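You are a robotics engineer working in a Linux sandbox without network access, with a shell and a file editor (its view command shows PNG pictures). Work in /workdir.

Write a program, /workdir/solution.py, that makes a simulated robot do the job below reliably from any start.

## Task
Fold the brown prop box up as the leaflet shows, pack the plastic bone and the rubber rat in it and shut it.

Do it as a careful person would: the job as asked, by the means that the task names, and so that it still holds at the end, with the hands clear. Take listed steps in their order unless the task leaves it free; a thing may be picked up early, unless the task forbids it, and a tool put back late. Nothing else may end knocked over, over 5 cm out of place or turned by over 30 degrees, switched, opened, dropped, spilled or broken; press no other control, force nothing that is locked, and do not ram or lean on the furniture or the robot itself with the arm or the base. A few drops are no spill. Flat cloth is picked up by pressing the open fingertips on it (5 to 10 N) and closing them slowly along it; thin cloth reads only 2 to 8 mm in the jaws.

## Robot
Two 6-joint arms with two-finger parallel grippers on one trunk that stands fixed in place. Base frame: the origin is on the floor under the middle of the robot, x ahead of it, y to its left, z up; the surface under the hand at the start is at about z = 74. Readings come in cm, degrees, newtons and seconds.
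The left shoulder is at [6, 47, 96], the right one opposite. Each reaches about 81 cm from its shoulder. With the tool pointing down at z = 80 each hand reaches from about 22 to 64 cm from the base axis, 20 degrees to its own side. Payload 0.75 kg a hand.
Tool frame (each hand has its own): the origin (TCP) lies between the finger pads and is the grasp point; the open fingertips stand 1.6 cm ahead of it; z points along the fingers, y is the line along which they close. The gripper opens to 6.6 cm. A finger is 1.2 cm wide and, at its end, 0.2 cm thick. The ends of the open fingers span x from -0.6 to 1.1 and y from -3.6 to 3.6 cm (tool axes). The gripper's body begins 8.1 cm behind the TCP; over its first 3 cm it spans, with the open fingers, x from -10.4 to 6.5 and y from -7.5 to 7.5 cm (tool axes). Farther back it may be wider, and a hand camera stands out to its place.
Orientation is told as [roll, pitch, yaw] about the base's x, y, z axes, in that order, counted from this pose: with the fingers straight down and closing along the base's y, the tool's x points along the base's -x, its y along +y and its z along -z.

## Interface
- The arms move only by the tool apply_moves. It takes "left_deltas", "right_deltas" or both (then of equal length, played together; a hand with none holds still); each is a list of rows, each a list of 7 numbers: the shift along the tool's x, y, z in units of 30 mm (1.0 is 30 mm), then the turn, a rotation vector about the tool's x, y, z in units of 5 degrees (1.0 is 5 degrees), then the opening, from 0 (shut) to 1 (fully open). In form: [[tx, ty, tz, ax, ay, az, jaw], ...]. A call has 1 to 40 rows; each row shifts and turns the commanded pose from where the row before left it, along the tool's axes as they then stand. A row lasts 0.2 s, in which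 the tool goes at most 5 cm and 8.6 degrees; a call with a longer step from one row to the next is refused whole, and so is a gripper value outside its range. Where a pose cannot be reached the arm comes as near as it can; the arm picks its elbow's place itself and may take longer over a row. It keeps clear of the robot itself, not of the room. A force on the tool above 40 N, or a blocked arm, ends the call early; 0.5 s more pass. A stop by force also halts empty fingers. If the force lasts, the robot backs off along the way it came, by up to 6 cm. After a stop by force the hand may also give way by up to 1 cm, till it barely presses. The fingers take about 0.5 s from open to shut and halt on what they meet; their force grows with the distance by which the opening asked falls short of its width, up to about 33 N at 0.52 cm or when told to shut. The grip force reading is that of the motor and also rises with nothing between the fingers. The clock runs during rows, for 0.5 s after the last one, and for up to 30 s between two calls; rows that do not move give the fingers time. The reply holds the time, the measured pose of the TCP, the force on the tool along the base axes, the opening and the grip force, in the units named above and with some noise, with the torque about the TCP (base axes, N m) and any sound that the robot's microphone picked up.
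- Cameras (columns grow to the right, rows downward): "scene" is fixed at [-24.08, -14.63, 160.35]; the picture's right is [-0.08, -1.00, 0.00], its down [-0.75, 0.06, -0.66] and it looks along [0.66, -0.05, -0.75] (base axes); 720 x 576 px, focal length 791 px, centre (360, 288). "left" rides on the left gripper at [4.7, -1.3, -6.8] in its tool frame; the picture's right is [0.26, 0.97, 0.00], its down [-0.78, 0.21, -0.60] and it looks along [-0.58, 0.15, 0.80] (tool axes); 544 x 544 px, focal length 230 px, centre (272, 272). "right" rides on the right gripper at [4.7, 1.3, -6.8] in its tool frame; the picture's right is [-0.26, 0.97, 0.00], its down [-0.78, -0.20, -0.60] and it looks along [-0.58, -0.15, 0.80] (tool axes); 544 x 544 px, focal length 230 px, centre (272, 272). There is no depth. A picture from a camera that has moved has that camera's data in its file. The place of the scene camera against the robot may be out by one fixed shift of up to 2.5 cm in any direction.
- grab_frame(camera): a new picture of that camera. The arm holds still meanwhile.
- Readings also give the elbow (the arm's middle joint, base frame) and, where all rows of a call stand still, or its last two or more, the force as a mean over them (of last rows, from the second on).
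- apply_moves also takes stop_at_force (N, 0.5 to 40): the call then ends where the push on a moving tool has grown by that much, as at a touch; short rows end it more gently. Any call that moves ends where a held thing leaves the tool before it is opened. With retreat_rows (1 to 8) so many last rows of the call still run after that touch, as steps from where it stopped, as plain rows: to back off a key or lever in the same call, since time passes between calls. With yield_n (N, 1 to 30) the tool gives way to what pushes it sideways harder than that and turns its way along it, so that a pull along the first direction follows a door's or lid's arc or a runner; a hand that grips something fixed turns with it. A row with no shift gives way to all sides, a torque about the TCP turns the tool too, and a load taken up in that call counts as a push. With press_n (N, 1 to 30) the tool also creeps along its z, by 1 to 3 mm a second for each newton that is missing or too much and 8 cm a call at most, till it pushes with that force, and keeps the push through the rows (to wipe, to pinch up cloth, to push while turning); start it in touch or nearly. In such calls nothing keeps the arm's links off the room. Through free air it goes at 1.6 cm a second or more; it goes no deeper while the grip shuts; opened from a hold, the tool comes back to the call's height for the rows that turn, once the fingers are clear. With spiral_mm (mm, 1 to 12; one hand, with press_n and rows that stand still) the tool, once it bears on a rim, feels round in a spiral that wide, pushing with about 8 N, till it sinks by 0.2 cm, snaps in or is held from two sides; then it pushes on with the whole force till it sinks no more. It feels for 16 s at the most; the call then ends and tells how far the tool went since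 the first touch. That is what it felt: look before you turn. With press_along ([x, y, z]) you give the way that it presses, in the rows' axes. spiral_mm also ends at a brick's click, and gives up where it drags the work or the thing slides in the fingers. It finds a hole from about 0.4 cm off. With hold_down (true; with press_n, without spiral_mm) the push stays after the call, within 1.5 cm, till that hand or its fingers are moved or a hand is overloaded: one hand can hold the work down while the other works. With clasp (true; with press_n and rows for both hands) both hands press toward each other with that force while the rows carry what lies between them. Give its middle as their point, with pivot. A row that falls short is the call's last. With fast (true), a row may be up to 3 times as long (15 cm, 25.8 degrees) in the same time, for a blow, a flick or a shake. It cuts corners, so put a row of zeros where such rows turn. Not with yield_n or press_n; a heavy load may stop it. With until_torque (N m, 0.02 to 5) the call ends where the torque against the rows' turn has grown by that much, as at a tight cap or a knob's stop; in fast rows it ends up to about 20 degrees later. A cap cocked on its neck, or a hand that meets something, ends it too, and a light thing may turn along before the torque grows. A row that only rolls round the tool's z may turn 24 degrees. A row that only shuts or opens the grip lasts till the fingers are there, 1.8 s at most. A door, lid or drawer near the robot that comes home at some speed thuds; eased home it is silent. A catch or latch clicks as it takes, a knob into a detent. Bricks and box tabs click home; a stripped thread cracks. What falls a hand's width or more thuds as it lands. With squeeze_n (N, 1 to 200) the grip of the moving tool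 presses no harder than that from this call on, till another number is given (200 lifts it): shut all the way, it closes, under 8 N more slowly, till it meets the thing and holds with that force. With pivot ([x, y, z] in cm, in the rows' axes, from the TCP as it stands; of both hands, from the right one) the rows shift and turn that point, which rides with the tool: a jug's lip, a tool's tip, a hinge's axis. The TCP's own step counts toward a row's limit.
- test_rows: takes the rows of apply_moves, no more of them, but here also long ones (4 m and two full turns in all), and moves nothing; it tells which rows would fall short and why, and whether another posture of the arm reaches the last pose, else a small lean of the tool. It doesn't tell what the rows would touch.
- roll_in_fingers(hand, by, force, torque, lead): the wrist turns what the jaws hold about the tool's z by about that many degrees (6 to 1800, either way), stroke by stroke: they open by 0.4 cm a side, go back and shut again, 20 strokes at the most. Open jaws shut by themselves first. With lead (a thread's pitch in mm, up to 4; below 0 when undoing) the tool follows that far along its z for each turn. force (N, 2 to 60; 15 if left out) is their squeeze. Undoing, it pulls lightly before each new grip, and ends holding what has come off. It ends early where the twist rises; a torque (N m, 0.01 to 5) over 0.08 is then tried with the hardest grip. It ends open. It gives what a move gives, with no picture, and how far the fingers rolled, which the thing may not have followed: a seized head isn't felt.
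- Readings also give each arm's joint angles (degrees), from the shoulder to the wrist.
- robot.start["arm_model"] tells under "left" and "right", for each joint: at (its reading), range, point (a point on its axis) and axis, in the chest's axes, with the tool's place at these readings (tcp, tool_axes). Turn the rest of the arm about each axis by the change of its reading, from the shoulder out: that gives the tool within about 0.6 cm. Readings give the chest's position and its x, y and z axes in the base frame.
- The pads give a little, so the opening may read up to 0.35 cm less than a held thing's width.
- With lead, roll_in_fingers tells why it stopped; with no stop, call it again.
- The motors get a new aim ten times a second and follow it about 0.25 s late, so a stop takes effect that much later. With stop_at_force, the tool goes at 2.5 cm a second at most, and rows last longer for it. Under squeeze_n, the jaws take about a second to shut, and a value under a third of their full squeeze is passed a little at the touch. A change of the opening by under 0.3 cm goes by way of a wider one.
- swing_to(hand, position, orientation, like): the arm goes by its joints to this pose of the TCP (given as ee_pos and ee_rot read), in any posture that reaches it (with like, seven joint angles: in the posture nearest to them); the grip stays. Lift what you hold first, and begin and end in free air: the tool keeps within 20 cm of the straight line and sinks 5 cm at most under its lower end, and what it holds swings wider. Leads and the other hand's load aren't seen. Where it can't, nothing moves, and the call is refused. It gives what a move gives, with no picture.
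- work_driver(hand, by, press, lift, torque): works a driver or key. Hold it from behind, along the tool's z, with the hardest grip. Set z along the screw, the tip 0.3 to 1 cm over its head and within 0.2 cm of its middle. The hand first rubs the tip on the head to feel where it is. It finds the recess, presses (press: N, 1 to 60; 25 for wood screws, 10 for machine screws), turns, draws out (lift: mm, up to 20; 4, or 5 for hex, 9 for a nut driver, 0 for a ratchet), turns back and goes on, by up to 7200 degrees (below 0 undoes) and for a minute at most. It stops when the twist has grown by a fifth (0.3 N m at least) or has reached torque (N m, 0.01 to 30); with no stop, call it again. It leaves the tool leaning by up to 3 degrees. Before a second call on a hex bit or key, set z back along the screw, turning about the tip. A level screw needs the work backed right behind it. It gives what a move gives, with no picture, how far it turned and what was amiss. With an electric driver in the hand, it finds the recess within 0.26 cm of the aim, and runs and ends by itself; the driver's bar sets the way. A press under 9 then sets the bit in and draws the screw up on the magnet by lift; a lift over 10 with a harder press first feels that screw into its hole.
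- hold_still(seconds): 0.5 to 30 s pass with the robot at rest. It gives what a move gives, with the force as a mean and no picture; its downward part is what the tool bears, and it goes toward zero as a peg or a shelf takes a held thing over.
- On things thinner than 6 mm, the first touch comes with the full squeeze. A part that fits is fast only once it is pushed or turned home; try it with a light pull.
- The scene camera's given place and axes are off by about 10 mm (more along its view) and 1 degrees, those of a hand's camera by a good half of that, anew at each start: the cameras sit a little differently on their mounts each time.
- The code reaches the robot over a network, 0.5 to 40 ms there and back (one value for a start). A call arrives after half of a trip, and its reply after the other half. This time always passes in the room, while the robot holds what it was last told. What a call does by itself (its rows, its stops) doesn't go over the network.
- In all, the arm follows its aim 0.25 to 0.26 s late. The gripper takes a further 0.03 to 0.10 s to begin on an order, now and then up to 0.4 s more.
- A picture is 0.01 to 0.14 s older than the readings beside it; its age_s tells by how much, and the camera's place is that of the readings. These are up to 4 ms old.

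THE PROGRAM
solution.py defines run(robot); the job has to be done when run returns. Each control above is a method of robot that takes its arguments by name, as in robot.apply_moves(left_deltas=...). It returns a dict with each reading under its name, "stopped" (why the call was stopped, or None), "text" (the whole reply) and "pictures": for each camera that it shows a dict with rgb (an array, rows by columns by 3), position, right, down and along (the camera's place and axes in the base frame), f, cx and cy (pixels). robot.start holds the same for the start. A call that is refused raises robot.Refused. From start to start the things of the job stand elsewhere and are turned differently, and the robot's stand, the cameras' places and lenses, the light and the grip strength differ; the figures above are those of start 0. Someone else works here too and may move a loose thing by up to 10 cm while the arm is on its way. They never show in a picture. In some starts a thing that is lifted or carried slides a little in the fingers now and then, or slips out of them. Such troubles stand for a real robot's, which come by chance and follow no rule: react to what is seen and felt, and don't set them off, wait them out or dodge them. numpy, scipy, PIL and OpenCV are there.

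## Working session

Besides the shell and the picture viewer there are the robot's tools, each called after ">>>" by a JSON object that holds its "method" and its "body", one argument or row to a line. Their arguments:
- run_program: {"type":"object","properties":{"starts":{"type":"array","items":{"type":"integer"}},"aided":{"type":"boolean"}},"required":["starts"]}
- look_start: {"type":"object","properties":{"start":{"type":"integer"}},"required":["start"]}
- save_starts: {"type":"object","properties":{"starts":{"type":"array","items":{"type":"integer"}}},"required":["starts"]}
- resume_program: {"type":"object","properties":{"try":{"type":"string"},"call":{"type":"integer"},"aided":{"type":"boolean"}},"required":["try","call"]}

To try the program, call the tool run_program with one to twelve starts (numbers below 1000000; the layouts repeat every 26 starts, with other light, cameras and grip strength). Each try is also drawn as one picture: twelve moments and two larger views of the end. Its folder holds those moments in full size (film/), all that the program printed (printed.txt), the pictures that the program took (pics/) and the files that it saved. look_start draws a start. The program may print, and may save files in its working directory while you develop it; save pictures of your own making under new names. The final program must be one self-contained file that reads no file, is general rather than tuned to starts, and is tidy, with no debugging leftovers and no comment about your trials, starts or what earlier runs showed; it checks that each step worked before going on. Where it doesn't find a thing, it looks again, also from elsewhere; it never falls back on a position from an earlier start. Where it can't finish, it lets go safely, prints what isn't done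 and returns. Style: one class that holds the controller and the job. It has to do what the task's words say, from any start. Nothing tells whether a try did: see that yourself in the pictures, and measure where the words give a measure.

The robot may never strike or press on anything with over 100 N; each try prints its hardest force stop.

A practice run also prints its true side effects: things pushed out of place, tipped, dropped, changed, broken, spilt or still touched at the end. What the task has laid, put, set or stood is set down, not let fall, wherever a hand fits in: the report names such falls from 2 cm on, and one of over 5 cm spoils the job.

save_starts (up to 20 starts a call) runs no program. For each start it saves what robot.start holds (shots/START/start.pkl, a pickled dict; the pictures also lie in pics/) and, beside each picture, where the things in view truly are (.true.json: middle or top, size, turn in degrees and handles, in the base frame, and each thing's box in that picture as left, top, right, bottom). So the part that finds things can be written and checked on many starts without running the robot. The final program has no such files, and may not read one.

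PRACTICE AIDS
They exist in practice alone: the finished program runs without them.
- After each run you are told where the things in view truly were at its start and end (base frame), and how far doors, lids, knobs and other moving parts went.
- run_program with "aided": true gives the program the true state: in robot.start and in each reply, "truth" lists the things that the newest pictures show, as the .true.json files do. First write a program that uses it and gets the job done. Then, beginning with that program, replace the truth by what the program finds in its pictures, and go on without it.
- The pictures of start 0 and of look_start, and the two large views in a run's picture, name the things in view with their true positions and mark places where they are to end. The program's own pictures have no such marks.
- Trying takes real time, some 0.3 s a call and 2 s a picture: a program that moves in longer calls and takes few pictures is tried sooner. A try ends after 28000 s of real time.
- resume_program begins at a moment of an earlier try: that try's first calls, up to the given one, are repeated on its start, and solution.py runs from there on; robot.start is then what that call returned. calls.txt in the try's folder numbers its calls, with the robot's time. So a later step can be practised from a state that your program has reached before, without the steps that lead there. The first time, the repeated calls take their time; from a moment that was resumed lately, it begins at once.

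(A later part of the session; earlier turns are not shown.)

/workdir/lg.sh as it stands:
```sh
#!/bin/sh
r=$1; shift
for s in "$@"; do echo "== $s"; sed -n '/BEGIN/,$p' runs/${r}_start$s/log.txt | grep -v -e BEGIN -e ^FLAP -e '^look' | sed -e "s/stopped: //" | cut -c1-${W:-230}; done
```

```bash
cd /workdir; for f in ops5 ops6 ops7 ops9 e22; do echo "### $f"; cat dev/$f.py; done; ls runs/035_start15 runs/035_start15/pics; W=220 ./lg.sh 035 15 | tail -40
```

```text
### ops5
_ang=Ctl.ang
Ctl.ang=lambda s,n:_ang(s,'wall top')+_ang(s,'inner wall') if n=='roll' else _ang(s,n)
def curl(b,fold2=True):
    f=best_flap(b,'right',(0,13.9),(0,1),(1,0),4.92,(0,),(0,6)); over(f,-1)
    if not lift(f,'roll',ui=-1.1,sq=9,F=18,hold=5,goal=17): return False
    if fold2: fold(f,'roll',max(-4.3,4.9*cs_(b.ang('roll'))[0]-5.9),[(85,5,12),(100,25,12),(120,36,14),(140,36,14),(153,32,14)],F=12,hold=5,marks=3)
SPH=np.array([(0,y,-9.8,2.2) for y in(-5.8,-3,0,3,5.8)]+[(-9,0,-13,3.3),(-4.5,0,-13,2.5),(4.9,0,-8.4,2.1),(0,0,-14,3.8),(0,0,-20,4.5),(0,0,-5,2.6)])
def sph(w): return w.p+(SPH[:,:3]-(TIP if w.pt is None else w.pt))@w.R.T
def apart(w,ws): return min((np.linalg.norm(sph(w)[:,None]-sph(x),axis=2)-SPH[:,3]-SPH[:,3:]).min() for x in ws)
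def stretch(b,h,ws):
    o,F=b.E.box(); return max(np.linalg.norm(o+F@sph(w)[9]-shoulder(h)) for w in ws)
def holder(b,h,p,others,tilts=(8,15,22),zc=6):
    p=A(*p); c=[]
    for tilt in tilts:
      for az in range(0,360,30):
        v=A(*cs_(az),0)
        for yaw in range(0,360,30):
            R=aim(v*np.sin(np.radians(tilt))-UP*np.cos(np.radians(tilt)),A(*cs_(yaw),0))
            W=lambda z,F=(0,0,0),n=None,d=(0,0,0),R=R:Way(p+UP*z+d,R,F=F,jaw=0,pt=A(.25-.6*np.clip(R[2,0]*8,-1,1),0,1.68),n=n)
            m=min(3,apart(W(0),others),(sph(W(0))[:-1,2]-SPH[:-1,3]).min()-zc+1,(53-stretch(b,h,[W(0)]))/2)
            c.append((m-tilt*.01,W))
    c=sorted(c,key=lambda x:-x[0])[:60]; m,W=max([(min(m,score(b,h,[W(9),W(0)])/4),W) for m,W in c],key=lambda x:x[0]); b.say('holder',round(m,1)); return W
def hold(b,h,W,F):
    b.swing(**{h:W(11)},tag='-'); M(b,h,W(1.2)); M(b,h,[W(.2,(0,0,-3),3),W(.2,(0,0,-F),4)],tag='hold')
def unhold(b,h,W): M(b,h,[W(.2,n=4),W(1.5,n=3),W(11)])
def roll(b,k=.9,FH=22,ph=50,X0=0):
    b.sync(); h='left'; t0=b.ang('roll')
    def mk(fl,lam):
        def way(y,z,phi,w=6.59,cmd=None,F=(0,0),n=None):
            c=A(0,-cs_(phi)[0],cs_(phi)[1]); up=A(0,cs_(phi)[1],cs_(phi)[0]); l=lam*np.interp(phi,[15,ph],[1,.2]); up=up*cs_(l)[0]-A(cs_(l)[1],0,0)
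            return Way(A(X0,y,z)+c*w/2,aim(-up,c*fl),F=(0,*F),jaw=np.clip((w if cmd is None else cmd)/6.59,0,1),pt=A(.25,0,1.65),n=n)
        return way
    KEY=lambda w:[w(21,5,ph),w(15,.3,ph),w(8.8,3,ph),w(8.8,2,0,1),w(8.8,9,0,3)]
    sc,w=max([(min(8,score(b,h,KEY(w)),2*(55-stretch(b,h,KEY(w))))-lam*.1-3*(w(9,2,0).R[0,0]<0),w) for fl in(1,-1) for lam in(0,8,16,24) for w in[mk(fl,lam)]],key=lambda x:x[0])
    W=holder(b,'right',(0,-3,0),KEY(w)); hold(b,'right',W,FH); b.sync()
    def on(f,a,**kw):
        p=A(8.67,.15)+a*cs_(f)+.15*cs_(f-90); Mo=k*min(f,14+.4*(f-14)); return w(p[0],max(p[1],.25),ph,F=Mo/a*cs_(f+90)+[-2*(f<30),0],**kw)
    b.swing(left=w(21,9,ph),tag=f'roll {sc:.0f}'); b.pic(h); b.sync()
    M(b,h,[w(21,5,ph),w(16.5,1,ph)]); M(b,h,[w(15.5,.2,ph,F=(0,-3),n=3),w(14,.2,ph,F=(-1,-3),n=3),w(13.4,.25,ph,F=(-3,0),n=3)],tag='plough')
    for fs in((10,20,30),(45,60),(75,85,92)): M(b,h,[on(f,np.interp(f,[0,30,90],[4.6,4,3.6]),n=2) for f in fs],tag=f'f{fs[-1]}')
    d=b.shift(); out=[]
    def vee(t,z,l,sq=0):
        T=panel_frames({'front wall':90,'wall top':t/2,'inner wall':t/2})['inner wall']; q=(T[0]@[0,14.24+l,-.15]+T[1])[1:]-[8.82,z]
        phi=max(0,np.degrees(np.arctan2(q[1],-q[0]))); ww=min(6.59,np.hypot(*q) if phi>0 else -q[0])
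        return w(8.82+d[1],z,phi,ww,ww-sq,F=(-k*np.interp(t,[100,150],[11,4]),-np.interp(t,[100,150],[0,4])),n=2)
    M(b,h,[vee(t,3.4,3.2) for t in(t0-5,t0+10,100,110)],squeeze_n=33,tag='vee110')
    M(b,h,[vee(t,np.interp(t,[110,150],[3.4,2.2]),3.2) for t in(120,130,140,150)],tag='vee150')
    M(b,h,[vee(t,2.2,3.2,s) for t,s in((160,.1),(170,.2),(180,.5),(180,1),(180,1))],tag='vee180')
    rest(b,3)
    M(b,h,[w(8.82+d[1],2.2,0,1,0,n=3),w(9.6+d[1],2.2,0,3,n=4),w(9.6+d[1],9,0,3)],tag='open'); b.swing(left=w(14,14,20,3),tag='-'); unhold(b,'right',W); b.say(b.angles(True))

def wing(b,name,hg,u,L,top=172,hold=6):
    f=best_flap(b,'right',hg,u,(u[1],u[0]),L,(0,),(0,8,16)); over(f,-1)
    if not lift(f,name,ui=-.8,sq=8,F=16,hold=0,goal=22): return False
    fold(f,name,max(-4.3,L*cs_(b.ang(name))[0]-5.9),[(85,8,12),(100,26,12),(125,36,12),(150,35,12),(top,24,12)],F=12,hold=hold,marks=2)
def wings(b):
    wing(b,'left lid wing',(7.7,-23.3),(1,0),3.98,166); wing(b,'lid flap',(0,-29.7),(0,-1),3.95,174,10); wing(b,'right lid wing',(-7.7,-23.3),(-1,0),3.98,166)
### ops6
def inward(b,h,p):
    o,F=b.E.box(); return -F.T@unit([*(o+F@p-shoulder(h))[:2],0])
def seat(f,ui,al,W,F,p0=None):
    p0=-np.degrees(.22/max(3,f.width(ui,0,al)))*(al<12) if p0 is None else p0
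    w=lambda z,k=0,**kw:(lambda y:(setattr(y,'p',y.p-k*inward(f.b,f.h,y.p)),y)[1])(f.way(ui,z,p0,W,**kw))
    M(f.b,f.h,[w(f.L*cs_(al)[1]+1.5,.3),w(1.2,.3),w(.2,F=3,n=3),w(.2,F=F,n=4)])
def stroke(f,name,sq=10,F=18,top=42,to=None,hold=4,clear=.65,deep=-2.4):
    b,h=f.b,f.h; b.sync(); al=b.ang(name); ui=max(deep,f.L*cs_(al)[0]+clear+.2*(al<8)-6.59)
    w0=f.width(ui,0,al); p0=-np.degrees(.22/w0)*(al<12); w0=f.width(ui,p0,al); W=min(6.59,w0+1)
    seat(f,ui,al,W,F,p0)
    M(b,h,[f.way(ui,.2,p0,w0,w0,F,n=3),f.way(ui,.2,p0,w0,w0-1.2,F,n=1),f.way(ui,.2,p0,w0,w0-1.2,F,n=5)],squeeze_n=sq,step=9); w1=b.wd(h)
    h0=f.L*cs_(al)[1]; ws=[]
    for phi in np.r_[p0+2,p0+4,np.linspace(p0+7,top,11)]:
        a=phi+np.degrees(np.arcsin(min(.95,(h0-ui*cs_(phi)[1])/f.L))); w=f.width(ui,phi,a); ws.append(f.way(ui,.2,phi,w,max(0,w-1.2),F*np.interp(phi,[10,top],[1,.8]),n=1))
    M(b,h,ws); a1=b.ang(name); out=f'[{al:.0f} ui{ui:.1f} w{w1-w0:.1f},{b.wd(h)-w:.1f} {a1:.0f}/{a:.0f} d{b.shift()@f.u:.1f}{st(b,h)}'
    P=lambda a,phi=top,k=1,F=F*.8:f.way(ui,.2,phi,np.clip(gap(f,ui,phi,a),.3,6.59),max(0,gap(f,ui,phi,a)-.3*k),F)
    if to and a>top+42:
        M(b,h,[P(x) for x in np.linspace(a,to,8)],squeeze_n=22,learn=0); out+=f' shut {b.ang(name):.0f} d{b.shift()@f.u:.1f}{st(b,h)}'; a=to
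    if hold: rest(b,hold)
    r=.55*(a-25); W=min(6.59,gap(f,ui,0,r)+1.2)
    if a>90: ws=[P(x,np.interp(x,[r,90,a],[0,5,top]),-1) for x in np.linspace(a,r,12)]
    else: ws=[f.way(ui,.2,top,w,F=F*.8,n=1),f.way(ui,.2,top,W,F=F*.8,n=4),f.way(ui,.2,top/2,W,F=F/2)]
    M(b,h,ws+[f.way(ui,.2,top/2*(a<=90),W,F=F/2,n=2),f.way(ui,1.2,top/2*(a<=90),W,n=3),f.way(ui,6,0,W)],learn=0)
    b.say(f'#{b.calls}',name,out,'] ->',b.angles())
TAB=[(85,5,12),(100,25,12),(120,36,14),(140,36,14),(153,32,14)]
def crease(f,name,goal,T=TAB,n=8,**kw):
    b=f.b; over(f,-1)
    for k in range(n):
        a=b.ang(name)
        if a>=goal: return True
        if a<55: stroke(f,name,to=min(125,goal*1.67+14),**kw)
        else: fold(f,name,max(-4.3,f.L*cs_(a)[0]-5.8),T,F=12,hold=6,marks=2)
def curl(b): crease(best_flap(b,'right',(0,13.9),(0,1),(1,0),4.92,(0,),(12,17)),'roll',72,sq=11,F=20)
def wing(b,name,hg,u,L,top,goal): crease(best_flap(b,'right',hg,u,(u[1],u[0]),L,(0,),(12,18)),name,goal,[(85,8,12),(100,26,12),(125,36,12),(150,35,12),(top,24,12)],sq=11,F=20,n=6)
def wings(b):
    wing(b,'left lid wing',(7.7,-23.3),(1,0),3.98,160,80); wing(b,'lid flap',(0,-29.7),(0,-1),3.95,174,95); wing(b,'right lid wing',(-7.7,-23.3),(-1,0),3.98,160,80)
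### ops7
def BW(b,p,R,**k):
    o,F=b.E.box(); return Way(F.T@(A(*p)-o),F.T@R,**k)
def carry(b,h,name,to,yaw_to):
    t=b.T[name]; c=A(*t['centre'][:2],74); c2=A(*to,74); cand=[]; dy=(yaw_to-t['yaw']+90)%180-90
    for fl in(0,180):
        for lam in(-30,-15,0,15,30):
            for phi in(-24,-12,0,12,24):
                R=RZ(t['yaw']+fl)@RX(phi)@RY(lam)@R0; z=.55+abs(cs_(phi)[1])*1.6+.6*abs(cs_(lam)[1])
                W=lambda p,dz,R,j,z=z:BW(b,p+UP*(z+dz),R,jaw=j,pt=A(.25,0,1.65)); R2=RZ(dy)@R
                ws=[W(c,9,R,.55),W(c,0,R,.55),W(c,0,R,0),W(c,8,R,0),W(c2,8,R2,0),W(c2,0,R2,0),W(c2,0,R2,.55),W(c2,9,R2,.55)]
                cand.append((min(5,score(b,h,ws))-.04*abs(phi)-.02*abs(lam),ws))
    sc,ws=max(cand,key=lambda x:x[0]); b.swing(**{h:ws[0]},tag=f'carry {sc:.0f}'); M(b,h,ws[1]); ws[2].n=6; M(b,h,ws[2],squeeze_n=15,tag='grip'); M(b,h,ws[3:6],step=3); ws[6].n=4; M(b,h,ws[6:],tag='put')
def roll(b,k=.9,FH=25,ph=40,X0=0):
    b.sync(); h='left'; t0=b.ang('roll')
    def mk(fl,lam):
        def way(y,z,phi,w=6.59,cmd=None,F=(0,0),n=None):
            c=A(0,-cs_(phi)[0],cs_(phi)[1]); up=A(0,cs_(phi)[1],cs_(phi)[0]); l=lam; up=up*cs_(l)[0]-A(cs_(l)[1],0,0)
            return Way(A(X0,y,z+.6*cs_(l)[1]*cs_(phi)[0])+c*w/2,aim(-up,c*fl),F=(0,*F),jaw=np.clip((w if cmd is None else cmd)/6.59,0,1),pt=A(.25,0,1.65),n=n)
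        return way
    KEY=lambda w:[w(18,6,ph),w(15,.3,ph),w(8.8,3.5,ph),w(8.8,3.6,34,6),w(8.8,3.6,15,4),w(8.8,2,0,1),w(8.8,9,0,3)]
    sc,w=max([(min(8,score(b,h,KEY(w)))-lam*.1,w) for fl in(-1,) for lam in(0,6,12) for w in[mk(fl,lam)]],key=lambda x:x[0])
    W=holder(b,'right',(0,-4,0),KEY(w),tilts=(15,22,28)); hold(b,'right',W,FH); b.sync()
    def on(f,**kw):
        H=A(8.67,.15)+.15*cs_(f-90); p=H+5.6*cs_(f)-np.interp(f,[8,30,90-ph],[.8,.9,1.3])*cs_(90-ph) if f<90-ph else H+np.interp(f,[50,90],[4.3,4])*cs_(f)
        return w(p[0]+b.shift()[1],max(p[1],.2),ph,F=k*min(f,18)/4.5*cs_(f+90)+[-2*(f<45),0],**kw)
    b.swing(left=w(18,9,ph),tag=f'roll {sc:.0f}'); b.pic(h); b.sync()
    M(b,h,[w(17.5,5,ph),w(16,1,ph)]); M(b,h,[w(15.3,.2,ph,F=(0,-1.5),n=3),w(14.3,.2,ph,F=(-1,-1.5),n=3),w(13.6,.2,ph,F=(-3,0),n=3)],tag='plough',learn=0)
    for f in(14,22,32,44,58,72,82,88): M(b,h,on(f,n=3),tag=f'f{f}',learn=.7)
    rest(b,5); b.pic('scene'); b.store(); d=b.shift()
    def vee(t,phi,l=3.4,sq=0,dy=0,F=3,n=2):
        wt=np.interp(t,[90,155,180],[8,15,65]); T=panel_frames({'front wall':90,'wall top':wt,'inner wall':t-wt})['inner wall']; q=(T[0]@[0,14.24+l,-.15]+T[1])[1:]
        ww=min(6.59,(8.82-q[0])/cs_(phi)[0]); z=min(4.2,q[1]-ww*cs_(phi)[1])
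        return w(8.95+d[1]+dy,z,phi,ww,ww-sq,F=(-F,0),n=n)
    for t,p in((t0-15,ph),(t0,30),(105,20),(120,18),(135,18),(150,18),(160,18)): M(b,h,vee(t,p),squeeze_n=33,tag=f'vee{t:.0f}',learn=.7)
    b.store(); unhold(b,'right',W); b.swing(right=ik('right',PARK['right'],rot([0,0,0])),tag='free')
    M(b,h,[vee(t,p,sq=s,dy=dy,F=0) for t,p,s,dy in((160,12,0,2),(162,6,.1,4),(164,0,.1,6))],tag='vee164',learn=.7)
    for t,s in((170,.2),(175,.4),(180,.6),(180,1)): M(b,h,vee(t,0,sq=s,dy=6,F=0,n=3),tag=f'vee{t}',learn=0); b.say(st(b,h),b.ang('wall top'),b.ang('inner wall'),b.ang('front wall'))
    rest(b,6); b.store()
    y=14.82+d[1]; M(b,h,[w(y,2.2,0,1,0,n=3),w(y+1.5,2.2,0,4,n=4),w(y+1.5,9,0,4)],tag='open'); b.pic('left'); b.say(b.angles(True))
def turn_to(b,x,y,yaw):
    """drag by the lid end, then by the base"""
    for k in range(2):
        b.sync(); o,F=b.E.box(); tgt=lambda p:(A(x,y,74)+RZ(yaw)@A(*p,0)-o-F@A(*p,0))[:2]
        if abs((b.E.x[-1]-yaw+180)%360-180)>6:
            p=(0,-27); d=(RZ((yaw-b.E.x[-1]+180)%360-180)@F@A(0,-27-2,0)-F@A(0,-27-2,0))[:2]; shove(b,'right',p,d); o,F=b.E.box()
        if np.linalg.norm(o[:2]-[x,y])>1.2: shove(b,'right',(0,-5),A(x,y)-o[:2])
### ops9
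def roll(b,FH=25,ph=46,X0=0):
    b.sync(); h='left'; t0=b.ang('roll')
    def mk(fl,lam):
        def way(y,z,phi,w=6.59,cmd=None,F=(0,0),n=None):
            c=A(0,-cs_(phi)[0],cs_(phi)[1]); up=A(0,cs_(phi)[1],cs_(phi)[0]); up=up*cs_(lam)[0]-A(cs_(lam)[1],0,0)
            return Way(A(X0,y,z)+c*w/2,aim(-up,c*fl),F=(0,*F),jaw=np.clip((w if cmd is None else cmd)/6.59,0,1),pt=A(.25,0,1.65),n=n)
        return way
    KEY=lambda w:[w(13,4,0,0),w(18,6,ph),w(15,.3,ph),w(12,2.5,ph),w(8.8,3.5,ph),w(8.8,3.6,15,4),w(8.8,2,10,2)]
    sc,w=max([(min(8,score(b,h,KEY(w)))-lam*.1,w) for lam in(0,6) for w in[mk(-1,lam)]],key=lambda x:x[0])
    W=holder(b,'right',(0,-4,0),KEY(w),tilts=(15,22,28),zc=7.5); hold(b,'right',W,FH); b.sync()
    def go(ws,tag,**k):
        for i in range(3):
            r=M(b,h,ws(),tag=tag,**{'learn':0,**k})
            if not r['stopped']: return
            M(b,'right',[W(.2,(0,0,-3),2),W(.2,(0,0,-FH),4)])
    def on(f,n=2):
        H=A(8.67,.15)+.15*cs_(f-90); p=H+5.6*cs_(f)-1.4*cs_(90-ph) if f<90-ph else H+np.interp(f,[90-ph,90],[4.2,3.5])*cs_(f)
        return w(p[0]+b.shift()[1],max(p[1],.3),ph,F=3*cs_(f+90),n=n)
    def pin(f,phi,ww,dz=0,k=0,n=2):
        p=A(8.67,.15)+5.6*cs_(f)+(1.8+dz)*cs_(90-phi)+ww/2*cs_(-phi); return w(p[0]+b.shift()[1],p[1],phi,ww,F=k*cs_(f+90),n=n)
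    b.swing(left=pin(0,10,3.5,8),tag=f'roll {sc:.0f}'); b.pic(h); b.sync()
    M(b,h,[pin(0,10,3.5,4),pin(0,10,3.5),pin(0,10,0,n=5),pin(0,10,0,n=3)],squeeze_n=25,tag='pinch')
    go(lambda:[pin(f,np.interp(f,[0,30],[10,0]),0,k=min(6,f/3)) for f in(10,20,30)],'lift'); rest(b,3)
    M(b,h,[pin(25,0,0),pin(25,0,3.5,n=4),pin(25,0,3.5,5),w(17.5,7,ph),w(17,1,ph)],tag='back',learn=0); f0=b.ang('front wall')
    for fs in((f0,f0+8,f0+16),(48,56),(64,72),(80,88)): go(lambda:[on(f) for f in fs],f'f{fs[-1]}')
    rest(b,5); b.pic('scene'); b.store(); tuck(b,W,FH)
def tuck(b,W=None,FH=25,X=4):
    h='left'; d=b.shift()
    def w(y,z,phi,w=6.59,cmd=None,F=(0,0),n=None):
        c=A(0,-cs_(phi)[0],cs_(phi)[1]); up=A(0,cs_(phi)[1],cs_(phi)[0])
        return Way(A(X,y,z)+c*w/2,aim(-up,-c),F=(0,*F),jaw=np.clip((w if cmd is None else cmd)/6.59,0,1),pt=A(.25,0,1.65),n=n)
    def vee(t,a,phi,Fz,dy=0,sq=0,Fy=3):
        wt=np.clip(t-85,8,90); T=panel_frames({'front wall':90,'wall top':wt,'inner wall':t-wt})['inner wall']; q=(T[0]@[0,14.24+a,-.15]+T[1])[1:]
        ww=(8.82-q[0])/cs_(phi)[0]; return w(8.85+d[1]+dy,q[1]-ww*cs_(phi)[1],phi,ww,ww-sq,F=(-Fy,-Fz),n=3)
    def show(): b.pic(h); b.say('   ',st(b,h),*[b.ang(n) for n in('front wall','wall top','inner wall')])
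    M(b,h,w(8.85+d[1],3.6,46,4.9,F=(-3,0)),tag='close',squeeze_n=40,learn=0)
    for a in((75,2.3,44,0),(90,2.3,36,7),(105,2.6,28,8),(120,3,22,8),(135,3.4,18,7),(150,3.8,16,6),(162,4.1,15,6)): M(b,h,vee(*a),tag=f'vee{a[0]}',learn=0); show()
    b.store()
    if W: unhold(b,'right',W)
    else: p,R=b.planned('right'); M(b,'right',[Way(p,R,n=4),Way(p+UP*1.5,R,n=3),Way(p+UP*11,R)])
    b.swing(right=ik('right',PARK['right'],rot([0,0,0])),tag='free')
    M(b,h,[vee(162,4.1,p,2,dy,Fy=0) for p,dy in((12,1.5),(6,3),(0,5))],tag='level',learn=0); show()
    for t,s in((172,0),(180,0)): M(b,h,vee(t,4.1,0,3,5,s-.1,0),tag=f'vee{t}',learn=0); show()
    b.sync(); b.store(); W=holder(b,'right',(-6,8.2,5.5),[w(8.82,1.2,0,1)],tilts=(22,30,38),zc=7.5); ax=-W(0).R[:,2]; b.say('axis',ax,W(0).R[:,0])
    b.swing(right=W(4,d=ax*7),tag='over'); M(b,'right',W(1.5),tag='near'); b.pic('right'); b.sync(); b.store()
    for F in(3,10,16,22,28,34):
        r=M(b,'right',W(.2,(0,0,-F),3),tag=f'press{F}',learn=0); show()
        if 'click' in r['text']: break
    M(b,'right',[W(.2,n=4),W(1.5,n=3),W(4,d=ax*7)],tag='up'); show(); b.travel('right',PARK['right'],rot([0,0,0]))
    b.store(); y=8.85; M(b,h,[w(y,1,0,1,0,n=3),w(y+1.5,1,0,4,n=4),w(y+1.5,1,0,4,n=3)],tag='open'); show(); M(b,h,w(y+1.5,9,0,4)); b.pic('left'); b.say(b.angles(True))
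### e22
def run(robot):
    b=Ctl(robot); b.load('/workdir/runs/034_start15/state329.pkl'); b.say('BEGIN'); b.cap=99; h='left'; X=4
    def w(y,z,ww,cmd=None,F=(0,0),n=None): return Way(A(X,y-ww/2,z),aim(-UP,A(0,1,0)),F=(0,*F),jaw=np.clip((ww if cmd is None else cmd)/6.59,0,1),pt=A(.25,0,1.65),n=n)
    def show(): b.pic(h); b.say('   ',st(b,h),f'w{b.wd(h)}',*[b.ang(n) for n in('front wall','wall top','inner wall','left side','right side')])
    try:
        M(b,h,w(8.82,1.2,1,0,n=4),squeeze_n=6,tag='light',learn=0); show()
        R=aim(lean(60,45),A(*cs_(150),0)); R=R if R[2,0]<0 else R@RZ(180); ax=-R[:,2]; s=1.; pt=A(.25+.6+.2*s,0,1.65-s)
        W=lambda z,F=0,n=None,d=0:Way(A(-5,8.3,5.4+z)+ax*d,R,F=(0,0,-F),jaw=0,pt=pt,n=n); b.say(apart(W(0),[w(8.82,1.2,1)]))
        M(b,'right',[W(1.5)],tag='near')
        for F in(3,14,22,28,34,40,46):
            r=M(b,'right',W(0,F,3),tag=f'press{F}',learn=0); show()
            if 'click' in r['text'] or r['stopped']: break
        b.pic('right'); M(b,'right',[W(0,n=4),W(1.5,n=3),W(6,d=7)],tag='up'); show(); b.travel('right',PARK['right'],rot([0,0,0]))
        b.store(); y=8.85; M(b,h,[w(y,1,1,n=1),w(y+1.5,1,4,n=4),w(y+1.5,1,4,n=3)],tag='open'); show()
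        if b.ang('wall top')>70: M(b,h,w(y+1.5,9,4))
    except RuntimeError as e: b.say(e)
    b.pic('scene'); b.say(b.angles(True)); b.store(); b.save()
runs/035_start15:
calls.txt
film
film.png
log.pkl
log.txt
pics
printed.txt
rec.pkl
solution.py
state350.pkl
state353.pkl

runs/035_start15/pics:
391_scene.json
391_scene.png
393_left.json
393_left.png
396_left.json
396_left.png
398_left.json
398_left.png
400_left.json
400_left.png
402_left.json
402_left.png
404_left.json
404_left.png
406_left.json
406_left.png
408_left.json
408_left.png
409_right.json
409_right.png
411_left.json
411_left.png
414_left.json
414_left.png
415_scene.json
415_scene.png
== 15
#330 light l (4.0,8.2,1.8) e(0.0,-0.1,0.6) F(-9,11,1) w1.1 | rs=90 rfe=90 fw=90 wt=51 rbe=76 iw=123 ls=89 lfe=90 lbe=78 B(0.3,0.2)-1 
    F(-9,11,1)g6 w1.14 90.5 51.1 123.0 89.4 89.5
2.008366615093228
#332 near r (-5.0,8.5,7.2) e(0.4,0.7,0.8) F(-6,-10,7) w0.0 |  B(0.3,0.2)-1 right OUT: row 2 (row 2: the arm can't take that pose from this posture; short by 0.8 cm a
#333 press3 r (-4.7,8.4,5.5) e(0.3,0.0,0.1) F(-9,-9,12) w0.0 |  B(0.4,0.2)-1 
    F(-6,9,-1)g6 w1.12 90.5 51.5 122.7 89.4 89.5
#335 press14 r (-4.7,8.4,5.5) e(0.3,0.0,0.0) F(-5,-5,18) w0.0 |  B(0.4,0.2)-1 
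    F(-6,9,0)g6 w1.09 90.5 53.2 121.9 89.4 89.5
#337 press22 r (-4.7,8.3,5.4) e(0.3,-0.1,0.0) F(-4,-3,22) w0.0 | wt=59 iw=120 B(0.4,0.2)-1 
    F(-1,2,1)g4 w0.93 90.5 59.0 119.5 89.5 89.5
#339 press28 r (-4.6,8.3,5.4) e(0.3,-0.1,0.0) F(-3,-3,26) w0.0 |  B(0.4,0.2)-1 
    F(0,2,1)g4 w0.91 90.5 59.3 119.5 89.5 89.5
#341 press34 r (-4.6,8.2,5.4) e(0.4,-0.1,0.0) F(1,0,26) w0.0 |  B(0.4,0.2)-1 
    F(-1,1,1)g4 w0.93 90.5 59.2 119.4 89.5 89.5
#343 press40 r (-4.6,8.2,5.4) e(0.4,-0.1,0.0) F(0,-2,28) w0.0 |  B(0.4,0.2)-1 
    F(4,-7,4)g6 w0.9 90.5 59.4 119.7 89.5 89.5
#345 press46 r (-5.0,8.5,5.4) e(0.0,0.2,-0.1) F(0,2,-1) w0.8 |  B(0.6,0.2)-1 stopped in row 4 (right): F at 54 N 
    F(5,-8,0)g6 w0.9 90.5 59.8 119.6 89.5 89.5
#348 up r (-7.2,3.8,16.5) e(0.3,-0.2,0.2) F(9,12,-6) w0.0 |  B(0.6,0.2)-1 
    F(3,-7,-1)g6 w0.9 90.5 59.8 119.5 89.4 89.5
#350  r (-16.2,-38.2,26.8) e(-0.1,-0.2,-0.3) F(11,1,3) w0.0 |  B(0.5,0.2)-1 
#351 open l (3.9,8.9,0.1) e(-0.1,0.5,-0.9) F(-3,5,9) w3.9 | wt=44 B(0.5,0.5)-1 
    F(-3,5,9)g0 w3.94 89.4 44.2 118.3 89.1 89.3
rs=89 rfe=90 fw=89 wt=44 rbe=76 iw=118 ls=89 lfe=90 lbe=78 B(0.5,0.5)-1
```

View /workdir/runs/035_start15/pics/409_right.png

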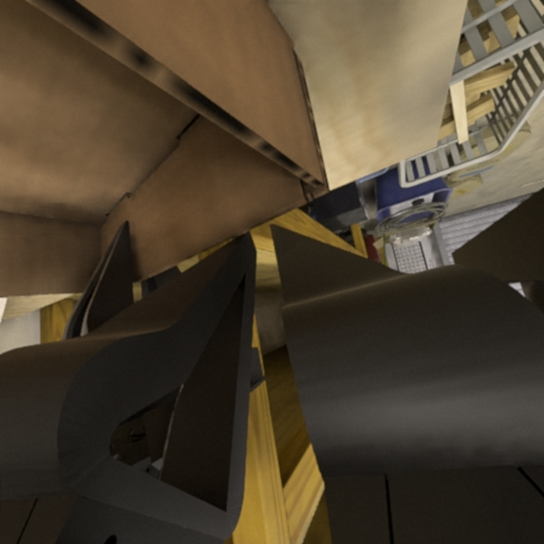

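View /workdir/runs/035_start15/film.png

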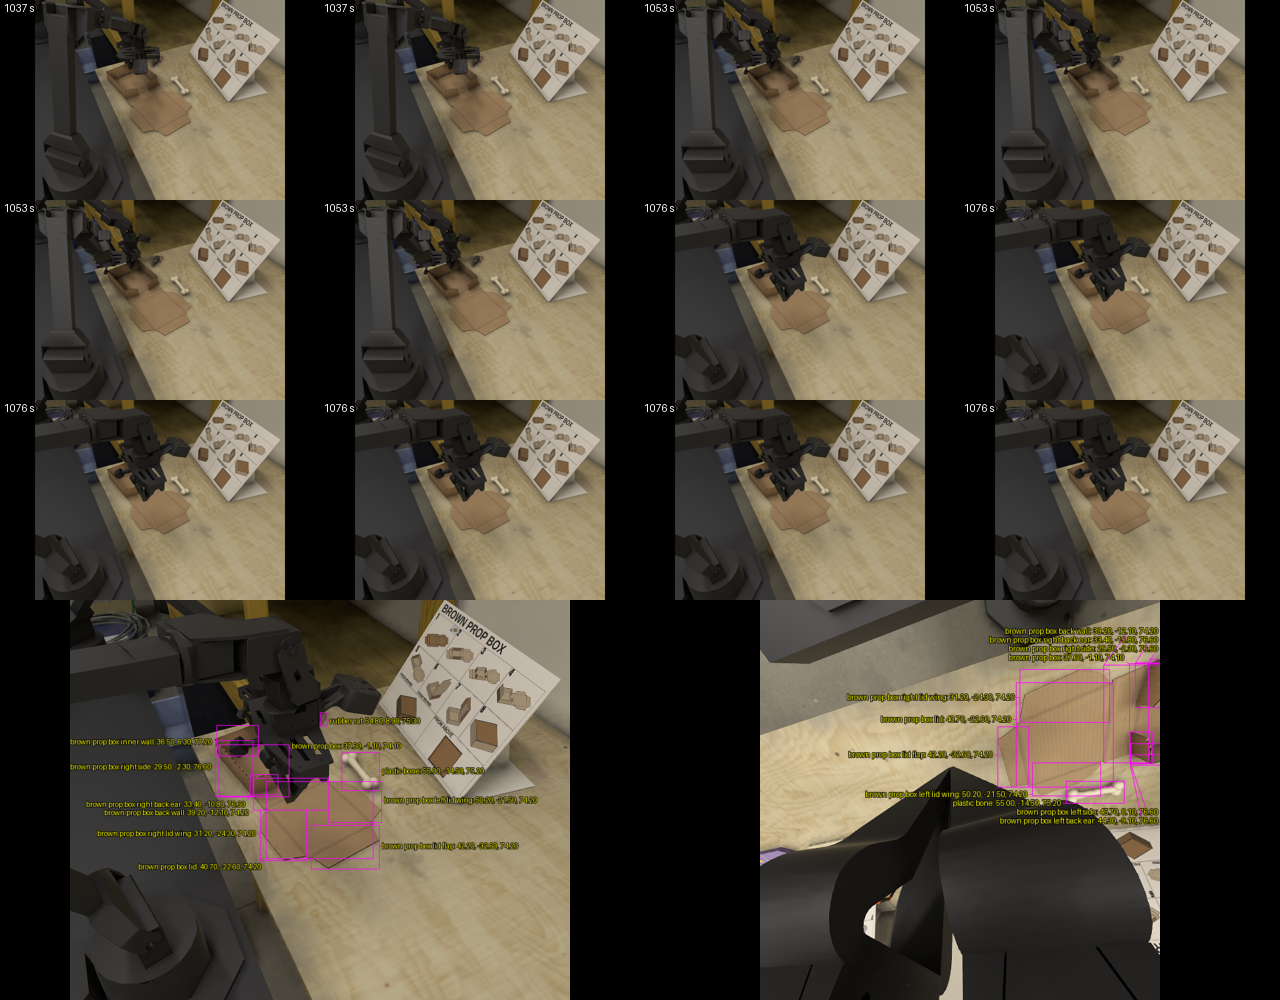

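```bash
cd /workdir; ls v | head -80; cat rep.py; cat r3.py
```

```text
a.png
blank.npy
blank.png
leaf.png
m0.png
m1.png
m2.png
maps.png
s0.png
"""local physics replica with the robot's interface"""
import numpy as np, mujoco as mj, cv2, sys, os, pickle
src=lambda f:open('/workdir/dev/'+f).read()
exec(src('lib1.py').split('STD=')[0]); exec(src('model.py'))
KJ=A(1.4,4.2,5,.8,1.2,.17); FR=A(.15,1.14,.4,.15,.28,.17)
exec('def grav'+src('lib2.py').split('def grav')[1].split('class Way')[0])
S=lambda v:' '.join(f'{x:.6g}' for x in np.ravel(v)); Q=lambda R:S(Rot.from_matrix(R).as_quat()[[3,0,1,2]])
HL={n:(16.5 if 'side' in n or n in('front wall','back wall') else 4.5 if 'ear' in n else 14 if n=='lid flap' else 15.3) for n in PANELS if n!='base'}
FING=np.array([(.25+sx*(.6+.39*min(s,6)),y,1.65-s) for sx in(-1,1) for s in(0,6,9.7) for y in(.07*min(s,6),.25+.42*min(s,6))])
GB=[((0,0,-9.6),(2,7.5,1.5)),((-6,0,-12.7),(4.4,2.5,2.5)),((4.8,0,-8.7),(1.7,2,1.7)),((0,0,-15),(2.5,3,4))]
def xml(kc,mu,items):
    assets='';
    def body(n):
        nonlocal assets
        par,piv,ax,poly=PANELS[n]; k=n.replace(' ','_')
        if 'ear' in n: poly=[(np.sign(x)*max(abs(x),8.5),y) for x,y in poly]
        if n=='inner wall': poly=[p for p in poly if abs(p[0])>7]
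        assets+=f'<mesh name="{k}" vertex="{S(np.array([(x,y,z) for x,y in poly for z in(-.15,.15)])/100)}"/>'
        j='<freejoint/>' if not par else f'<joint name="{k}" pos="{S(A(*piv,0)/100)} " axis="{S([*ax,0])}" stiffness="{kc*HL[n]*.573}" damping="{kc*HL[n]*.01}" armature="2e-5"/>'
        g=f'<geom name="{k}" type="mesh" mesh="{k}" density="150" friction="{mu[0]}" contype="1" conaffinity="7"/>' if par else f'<geom name="base" type="box" size=".0815 .0866 .0015" density="150" friction="{mu[0]}" contype="1" conaffinity="7"/>'
        return f'<body name="{k}">{j}{g}'+''.join(body(c) for c in PANELS if PANELS[c][0]==n)+'</body>'
    box=body('base'); arms=act=eq=''
    for s in(1,-1): assets+=f'<mesh name="f{s}" vertex="{S(FING*[1,s,1]/100)}"/>'
    for h in SG:
        J=lambda i,ax:f'<joint name="{h}{i}" axis="{ax}" armature="{[.2,.5,.5,.05,.05,.01][i]}" damping="{KJ[i]*57.3*.07}" frictionloss="{(FR[i]+.1*(i==1))*KJ[i]}" solimpfriction=".999 .9999 .001" solreffriction=".005 1"/><inertial pos="0 0 0" mass=".3" diaginertia=".001 .001 .001"/>'
        ct=f'contype="{2 if h=="left" else 8}" conaffinity="{9 if h=="left" else 3}" priority="2" friction="{mu[1]}"'
        fs=''.join(f'<body gravcomp="1"><joint name="{h}f{s}" type="slide" axis="0 {s} 0" armature=".3" damping="60" range="0 .034"/><geom name="{h[0]}F{s}" type="mesh" mesh="f{s}" mass=".03" {ct}/></body>' for s in(1,-1))
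        gb=''.join(f'<geom name="{h[0]}B{i}" type="box" pos="{S(A(*p)/100)}" size="{S(A(*z)/100)}" mass=".05" {ct}/>' for i,(p,z) in enumerate(GB))
        B=lambda p='0 0 0',q='1 0 0 0':f'<body gravcomp="1" pos="{p}" quat="{q}">'
        arms+=B(S(shoulder(h)/100))+J(0,'0 0 1')+B()+J(1,'0 1 0')+B(S(RY(-EL)[:,0]*L1/100),Q(RY(-90)))+J(2,'0 1 0')+B(S([L2/100,0,0]))+J(3,'1 0 0')+B()+J(4,'0 1 0')+B()+J(5,'1 0 0')+B(S([L3/100,0,0]),Q(CT))+gb+fs+'</body>'*7
        act+=''.join(f'<position joint="{h}{i}" kp="{KJ[i]*57.3}"/>' for i in range(6))+f'<position joint="{h}f1" kp="25000" forcerange="-66 66" forcelimited="true"/>'
        eq+=f'<joint joint1="{h}f1" joint2="{h}f-1" solimp=".99 .999 .001" solref=".005 1"/>'
    return f'''<mujoco><option timestep=".002" integrator="implicitfast" cone="elliptic" impratio="10"/><compiler angle="radian"/><default><geom solref=".005 1" solimp=".98 .999 .001"/></default><asset>{assets}</asset>
<worldbody><geom name="table" type="plane" pos="0 0 .74" size="2 2 1" friction=".3" priority="1" contype="15" conaffinity="15"/>{arms}{box}</worldbody><equality>{eq}</equality><actuator>{act}</actuator></mujoco>'''
class Rep:
    class Refused(Exception): pass
    def __init__(s,pose=(42,-21,0),ang={},kc=.1,yl=9.5,mu=(.4,.55),seed=0,err=0):
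        s.m=m=mj.MjModel.from_xml_string(xml(kc,mu,0)); s.d=d=mj.MjData(m); s.rng=np.random.default_rng(seed); s.names=list(HL)
        s.ad=np.array([m.joint(n.replace(' ','_')).qposadr[0] for n in s.names]); s.b0=m.body('base').jntadr[0]; a=m.jnt_qposadr[s.b0]; s.ba=a
        d.qpos[a:a+7]=[pose[0]/100,pose[1]/100,.7415,np.cos(np.radians(pose[2])/2),0,0,np.sin(np.radians(pose[2])/2)]
        s.rest=A(*[max([v for k,v in ang.items() if n.endswith(k)],default=0) for n in s.names]); d.qpos[s.ad]=np.radians(s.rest); s.latched=False
        s.P={};s.q={};s.jaw={};s.sq={h:33 for h in SG}; s.off={h:s.rng.normal(size=6)*err*A(.1,.1,.1,.3,.3,.5) for h in SG}; s.err=s.rng.normal(size=3)*err*A(.08,.08,.3)
        for i,h in enumerate(SG):
            s.P[h]=(A(28,-38*SG[h],102),rot([0,0,0])); s.q[h]=ik(h,*s.P[h]); d.qpos[8*i:8*i+6]=np.radians(s.q[h]); d.qpos[8*i+6:8*i+8]=.033; s.jaw[h]=1; s.aim(h,s.q[h],1)
        s.yl=A(*[yl for n in s.names]); s.film=[]; s.con={}; s.lp={h:np.zeros(3) for h in SG}; s.run(.3); s.start=s.reply()
    def aim(s,h,q,j):
        i=list(SG).index(h); s.d.ctrl[7*i:7*i+6]=np.radians(q+s.off[h]+[0,.39+.22*(grav(h,q)-6.5),.05,0,0,0]); s.d.ctrl[7*i+6]=j*.033; s.m.actuator_forcerange[7*i+6]=[-2*s.sq[h],66]
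    def run(s,t):
        for k in range(int(round(t/.02))):
            th=np.degrees(s.d.qpos[s.ad]); s.rest=np.clip(s.rest,np.maximum(th-14-.4*np.maximum(0,th-14),th-80),th+np.maximum(20,.3*s.rest))
            s.rest+=.02*.35*np.maximum(0,np.minimum(.6*(th-14)+np.minimum(9,.25*th),th)-s.rest)
            a=dict(zip(s.names,th))
            if a['front wall']>84 and a['wall top']>75 and a['front wall']+a['wall top']+a['inner wall']>264: s.latched=True
            if s.latched: s.rest[[s.names.index(n) for n in('front wall','wall top','inner wall')]]=90
            s.m.qpos_spring[s.ad]=np.radians(th-np.clip(th-s.rest,-s.yl,s.yl)); mj.mj_step(s.m,s.d,10)
        f=np.zeros(6); tot={}
        for i,c in enumerate(s.d.contact):
            n=sorted([s.m.geom(c.geom1).name,s.m.geom(c.geom2).name],key=lambda x:x[1] not in 'FB')
            if 'table' in n and n[0][1] not in 'FB': continue
            mj.mj_contactForce(s.m,s.d,i,f); k='/'.join(x if x[1] in 'FB' else ''.join(w[0] for w in x.split('_')) for x in n); tot[k]=tot.get(k,0)+f[0]
        for k,v in tot.items(): s.con[k]=max(s.con.get(k,0),v)
    def touched(s):
        c,s.con=s.con,{}; return ' '.join(f'{k}:{v:.0f}' for k,v in c.items() if v>.5)
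    def force(s,h):
        i=list(SG).index(h); q=np.degrees(s.d.qpos[8*i:8*i+6]); p,R,ax,pt=fk(h,q)
        return q-s.off[h],np.linalg.solve(np.hstack([np.cross(ax,(p-pt)/100),ax]),s.d.qfrc_constraint[8*i:8*i+6])
    def reply(s,stop=None):
        r=dict(clock=s.d.time,stopped=stop,text='clock: 0'+(f'\n{stop}' if stop else '')+('\nsound: click' if s.latched and not s.__dict__.get('told') else ''),pictures={c:None for c in('left','right','scene')}); s.told=s.latched
        for i,h in enumerate(SG):
            q,F=s.force(h); p,R=fk(h,q)[:2]; k=q*[SG[h],1,1,SG[h],1,SG[h]]
            r.update({h+'_ee_pos':p,h+'_ee_rot':rpy(R),h+'_force':F[:3],h+'_torque':F[3:],h+'_grip_width':s.d.qpos[8*i+6]*200,h+'_grip_force':max(0,-s.d.actuator_force[7*i+6]/2),h+'_joint angles':[k[0],k[1],0,*k[2:]]})
        R=s.d.body('base').xmat.reshape(3,3)
        r['truth']=[dict(name='brown prop box',centre=s.d.body('base').xpos*100+[*s.err[:2],0],yaw=np.degrees(np.arctan2(R[1,0],R[0,0]))+180+s.err[2],tilt=round(np.degrees(np.arccos(min(1,R[2,2])))))]+[dict(name=n,now=round(np.degrees(s.d.qpos[a]),1)) for n,a in zip(s.names,s.ad)]
        return r
    def apply_moves(s,squeeze_n=None,**k):
        hs=[h for h in SG if h+'_deltas' in k]; stop=None
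        for h in hs:
            if squeeze_n: s.sq[h]=min(33,squeeze_n)
        for i in range(len(k[hs[0]+'_deltas'])):
            old={h:(s.q[h],s.jaw[h]) for h in hs}
            for h in hs:
                r=np.array(k[h+'_deltas'][i]); assert np.linalg.norm(r[:3])*3<=5 and np.linalg.norm(r[3:6])*5<=8.6 and 0<=r[6]<=1,r
                p,R=s.P[h]; s.P[h]=(p+R@r[:3]*3,R@RV(r[3:6]*5)); q=ik(h,*s.P[h],s.q[h]); s.jaw[h]=r[6]
                if margin(q)<0: stop='out of reach'
                else: s.q[h]=q
            for t in(.2,.4,.6,.8,1):
                for h in hs: s.aim(h,old[h][0]+(s.q[h]-old[h][0])*t,old[h][1]+(s.jaw[h]-old[h][1])*t)
                s.run(.04)
                for h in hs: s.lp[h]=.75*s.lp[h]+.25*s.force(h)[1][:3]
            for h in hs: s.con['%sFmax'%h[0]]=max(s.con.get('%sFmax'%h[0],0),np.linalg.norm(s.lp[h])*(np.linalg.norm(s.lp[h])>38))
            if any(np.linalg.norm(s.lp[h])>46 for h in hs): stop=f'F stop row {i}'
            if stop:
                for h in hs: s.q[h]=s.force(h)[0]; s.P[h]=fk(h,s.q[h])[:2]; s.aim(h,s.q[h],s.jaw[h])
                break
        s.run(.5); s.snap(); return s.reply(stop)
    def hold_still(s,seconds): s.run(seconds); return s.reply()
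    def grab_frame(s,camera): return s.reply()
    def snap(s):
        out=[]
        for g in range(1,s.m.ngeom):
            if s.m.geom_type[g]==7: i=s.m.geom_dataid[g]; v=s.m.mesh_vert[s.m.mesh_vertadr[i]:][:s.m.mesh_vertnum[i]]
            else: v=s.m.geom_size[g]*np.array([(x,y,z) for x in(-1,1) for y in(-1,1) for z in(-1,1)])
            out.append((s.m.geom(g).name,(v@s.d.geom_xmat[g].reshape(3,3).T+s.d.geom_xpos[g])*100))
        s.film.append(out)
    def show(s,idx,pose,views=((0,90),(90,0)),ctr=(0,0,4),sc=9,size=(260,260),f='/workdir/v/a.png'):
        rows=[]
        for az,el in views:
            row=[]; Vv=(RZ(pose[2]+az)@RY(-el)); o=A(pose[0],pose[1],74)+RZ(pose[2])@ctr
            for i in idx:
                im=np.full((size[1],size[0],3),255,np.uint8)
                for n,v in sorted(s.film[i],key=lambda x:(x[1]@Vv[:,0]).mean()):
                    P=(v-o)@Vv; hull=cv2.convexHull(((P[:,1:]*[sc,-sc]+A(*size)/2)*16).astype(np.int32)); col=(200,60,0) if n[:2]=='lF' else (0,0,220) if n[:2]=='rF' else (170,170,170) if n[1]=='B' else (0,140,0) if 'ear' in n or 'wing' in n else (0,0,0)
                    cv2.polylines(im,[hull],True,col,1,cv2.LINE_AA,4)
                cv2.putText(im,str(i+1),(3,14),0,.5,(0,0,0)); im[:,-1]=im[-1]=128; row.append(im)
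            rows.append(np.hstack(row))
        cv2.imwrite(f,np.vstack(rows))
def load(*fs):
    g={'__name__':'x'}; os.makedirs('/tmp/rep_start0',exist_ok=True); os.chdir('/tmp/rep_start0')
    exec(compile('\n'.join(src(f+'.py').replace('from model import *','') for f in('lib1','model','fit0','est0','lib2','ops')+fs),'all','exec'),g); return g
def ctl(g,r,verbose=True):
    b=g['Ctl'](r); b.start_est(); b.say=lambda *a:print(*a,'{'+r.touched()+'}') if verbose else 0; return b
from rep import *
g=load('ops3','ops4','ops5','ops6','ops7','ops9')
r=Rep((37,-7,10),{'side':81,'ear':78,'wall top':6,'inner wall':66},err=1); b=ctl(g,r); b.cap=43; b.store=lambda:0
g['roll'](b)
```

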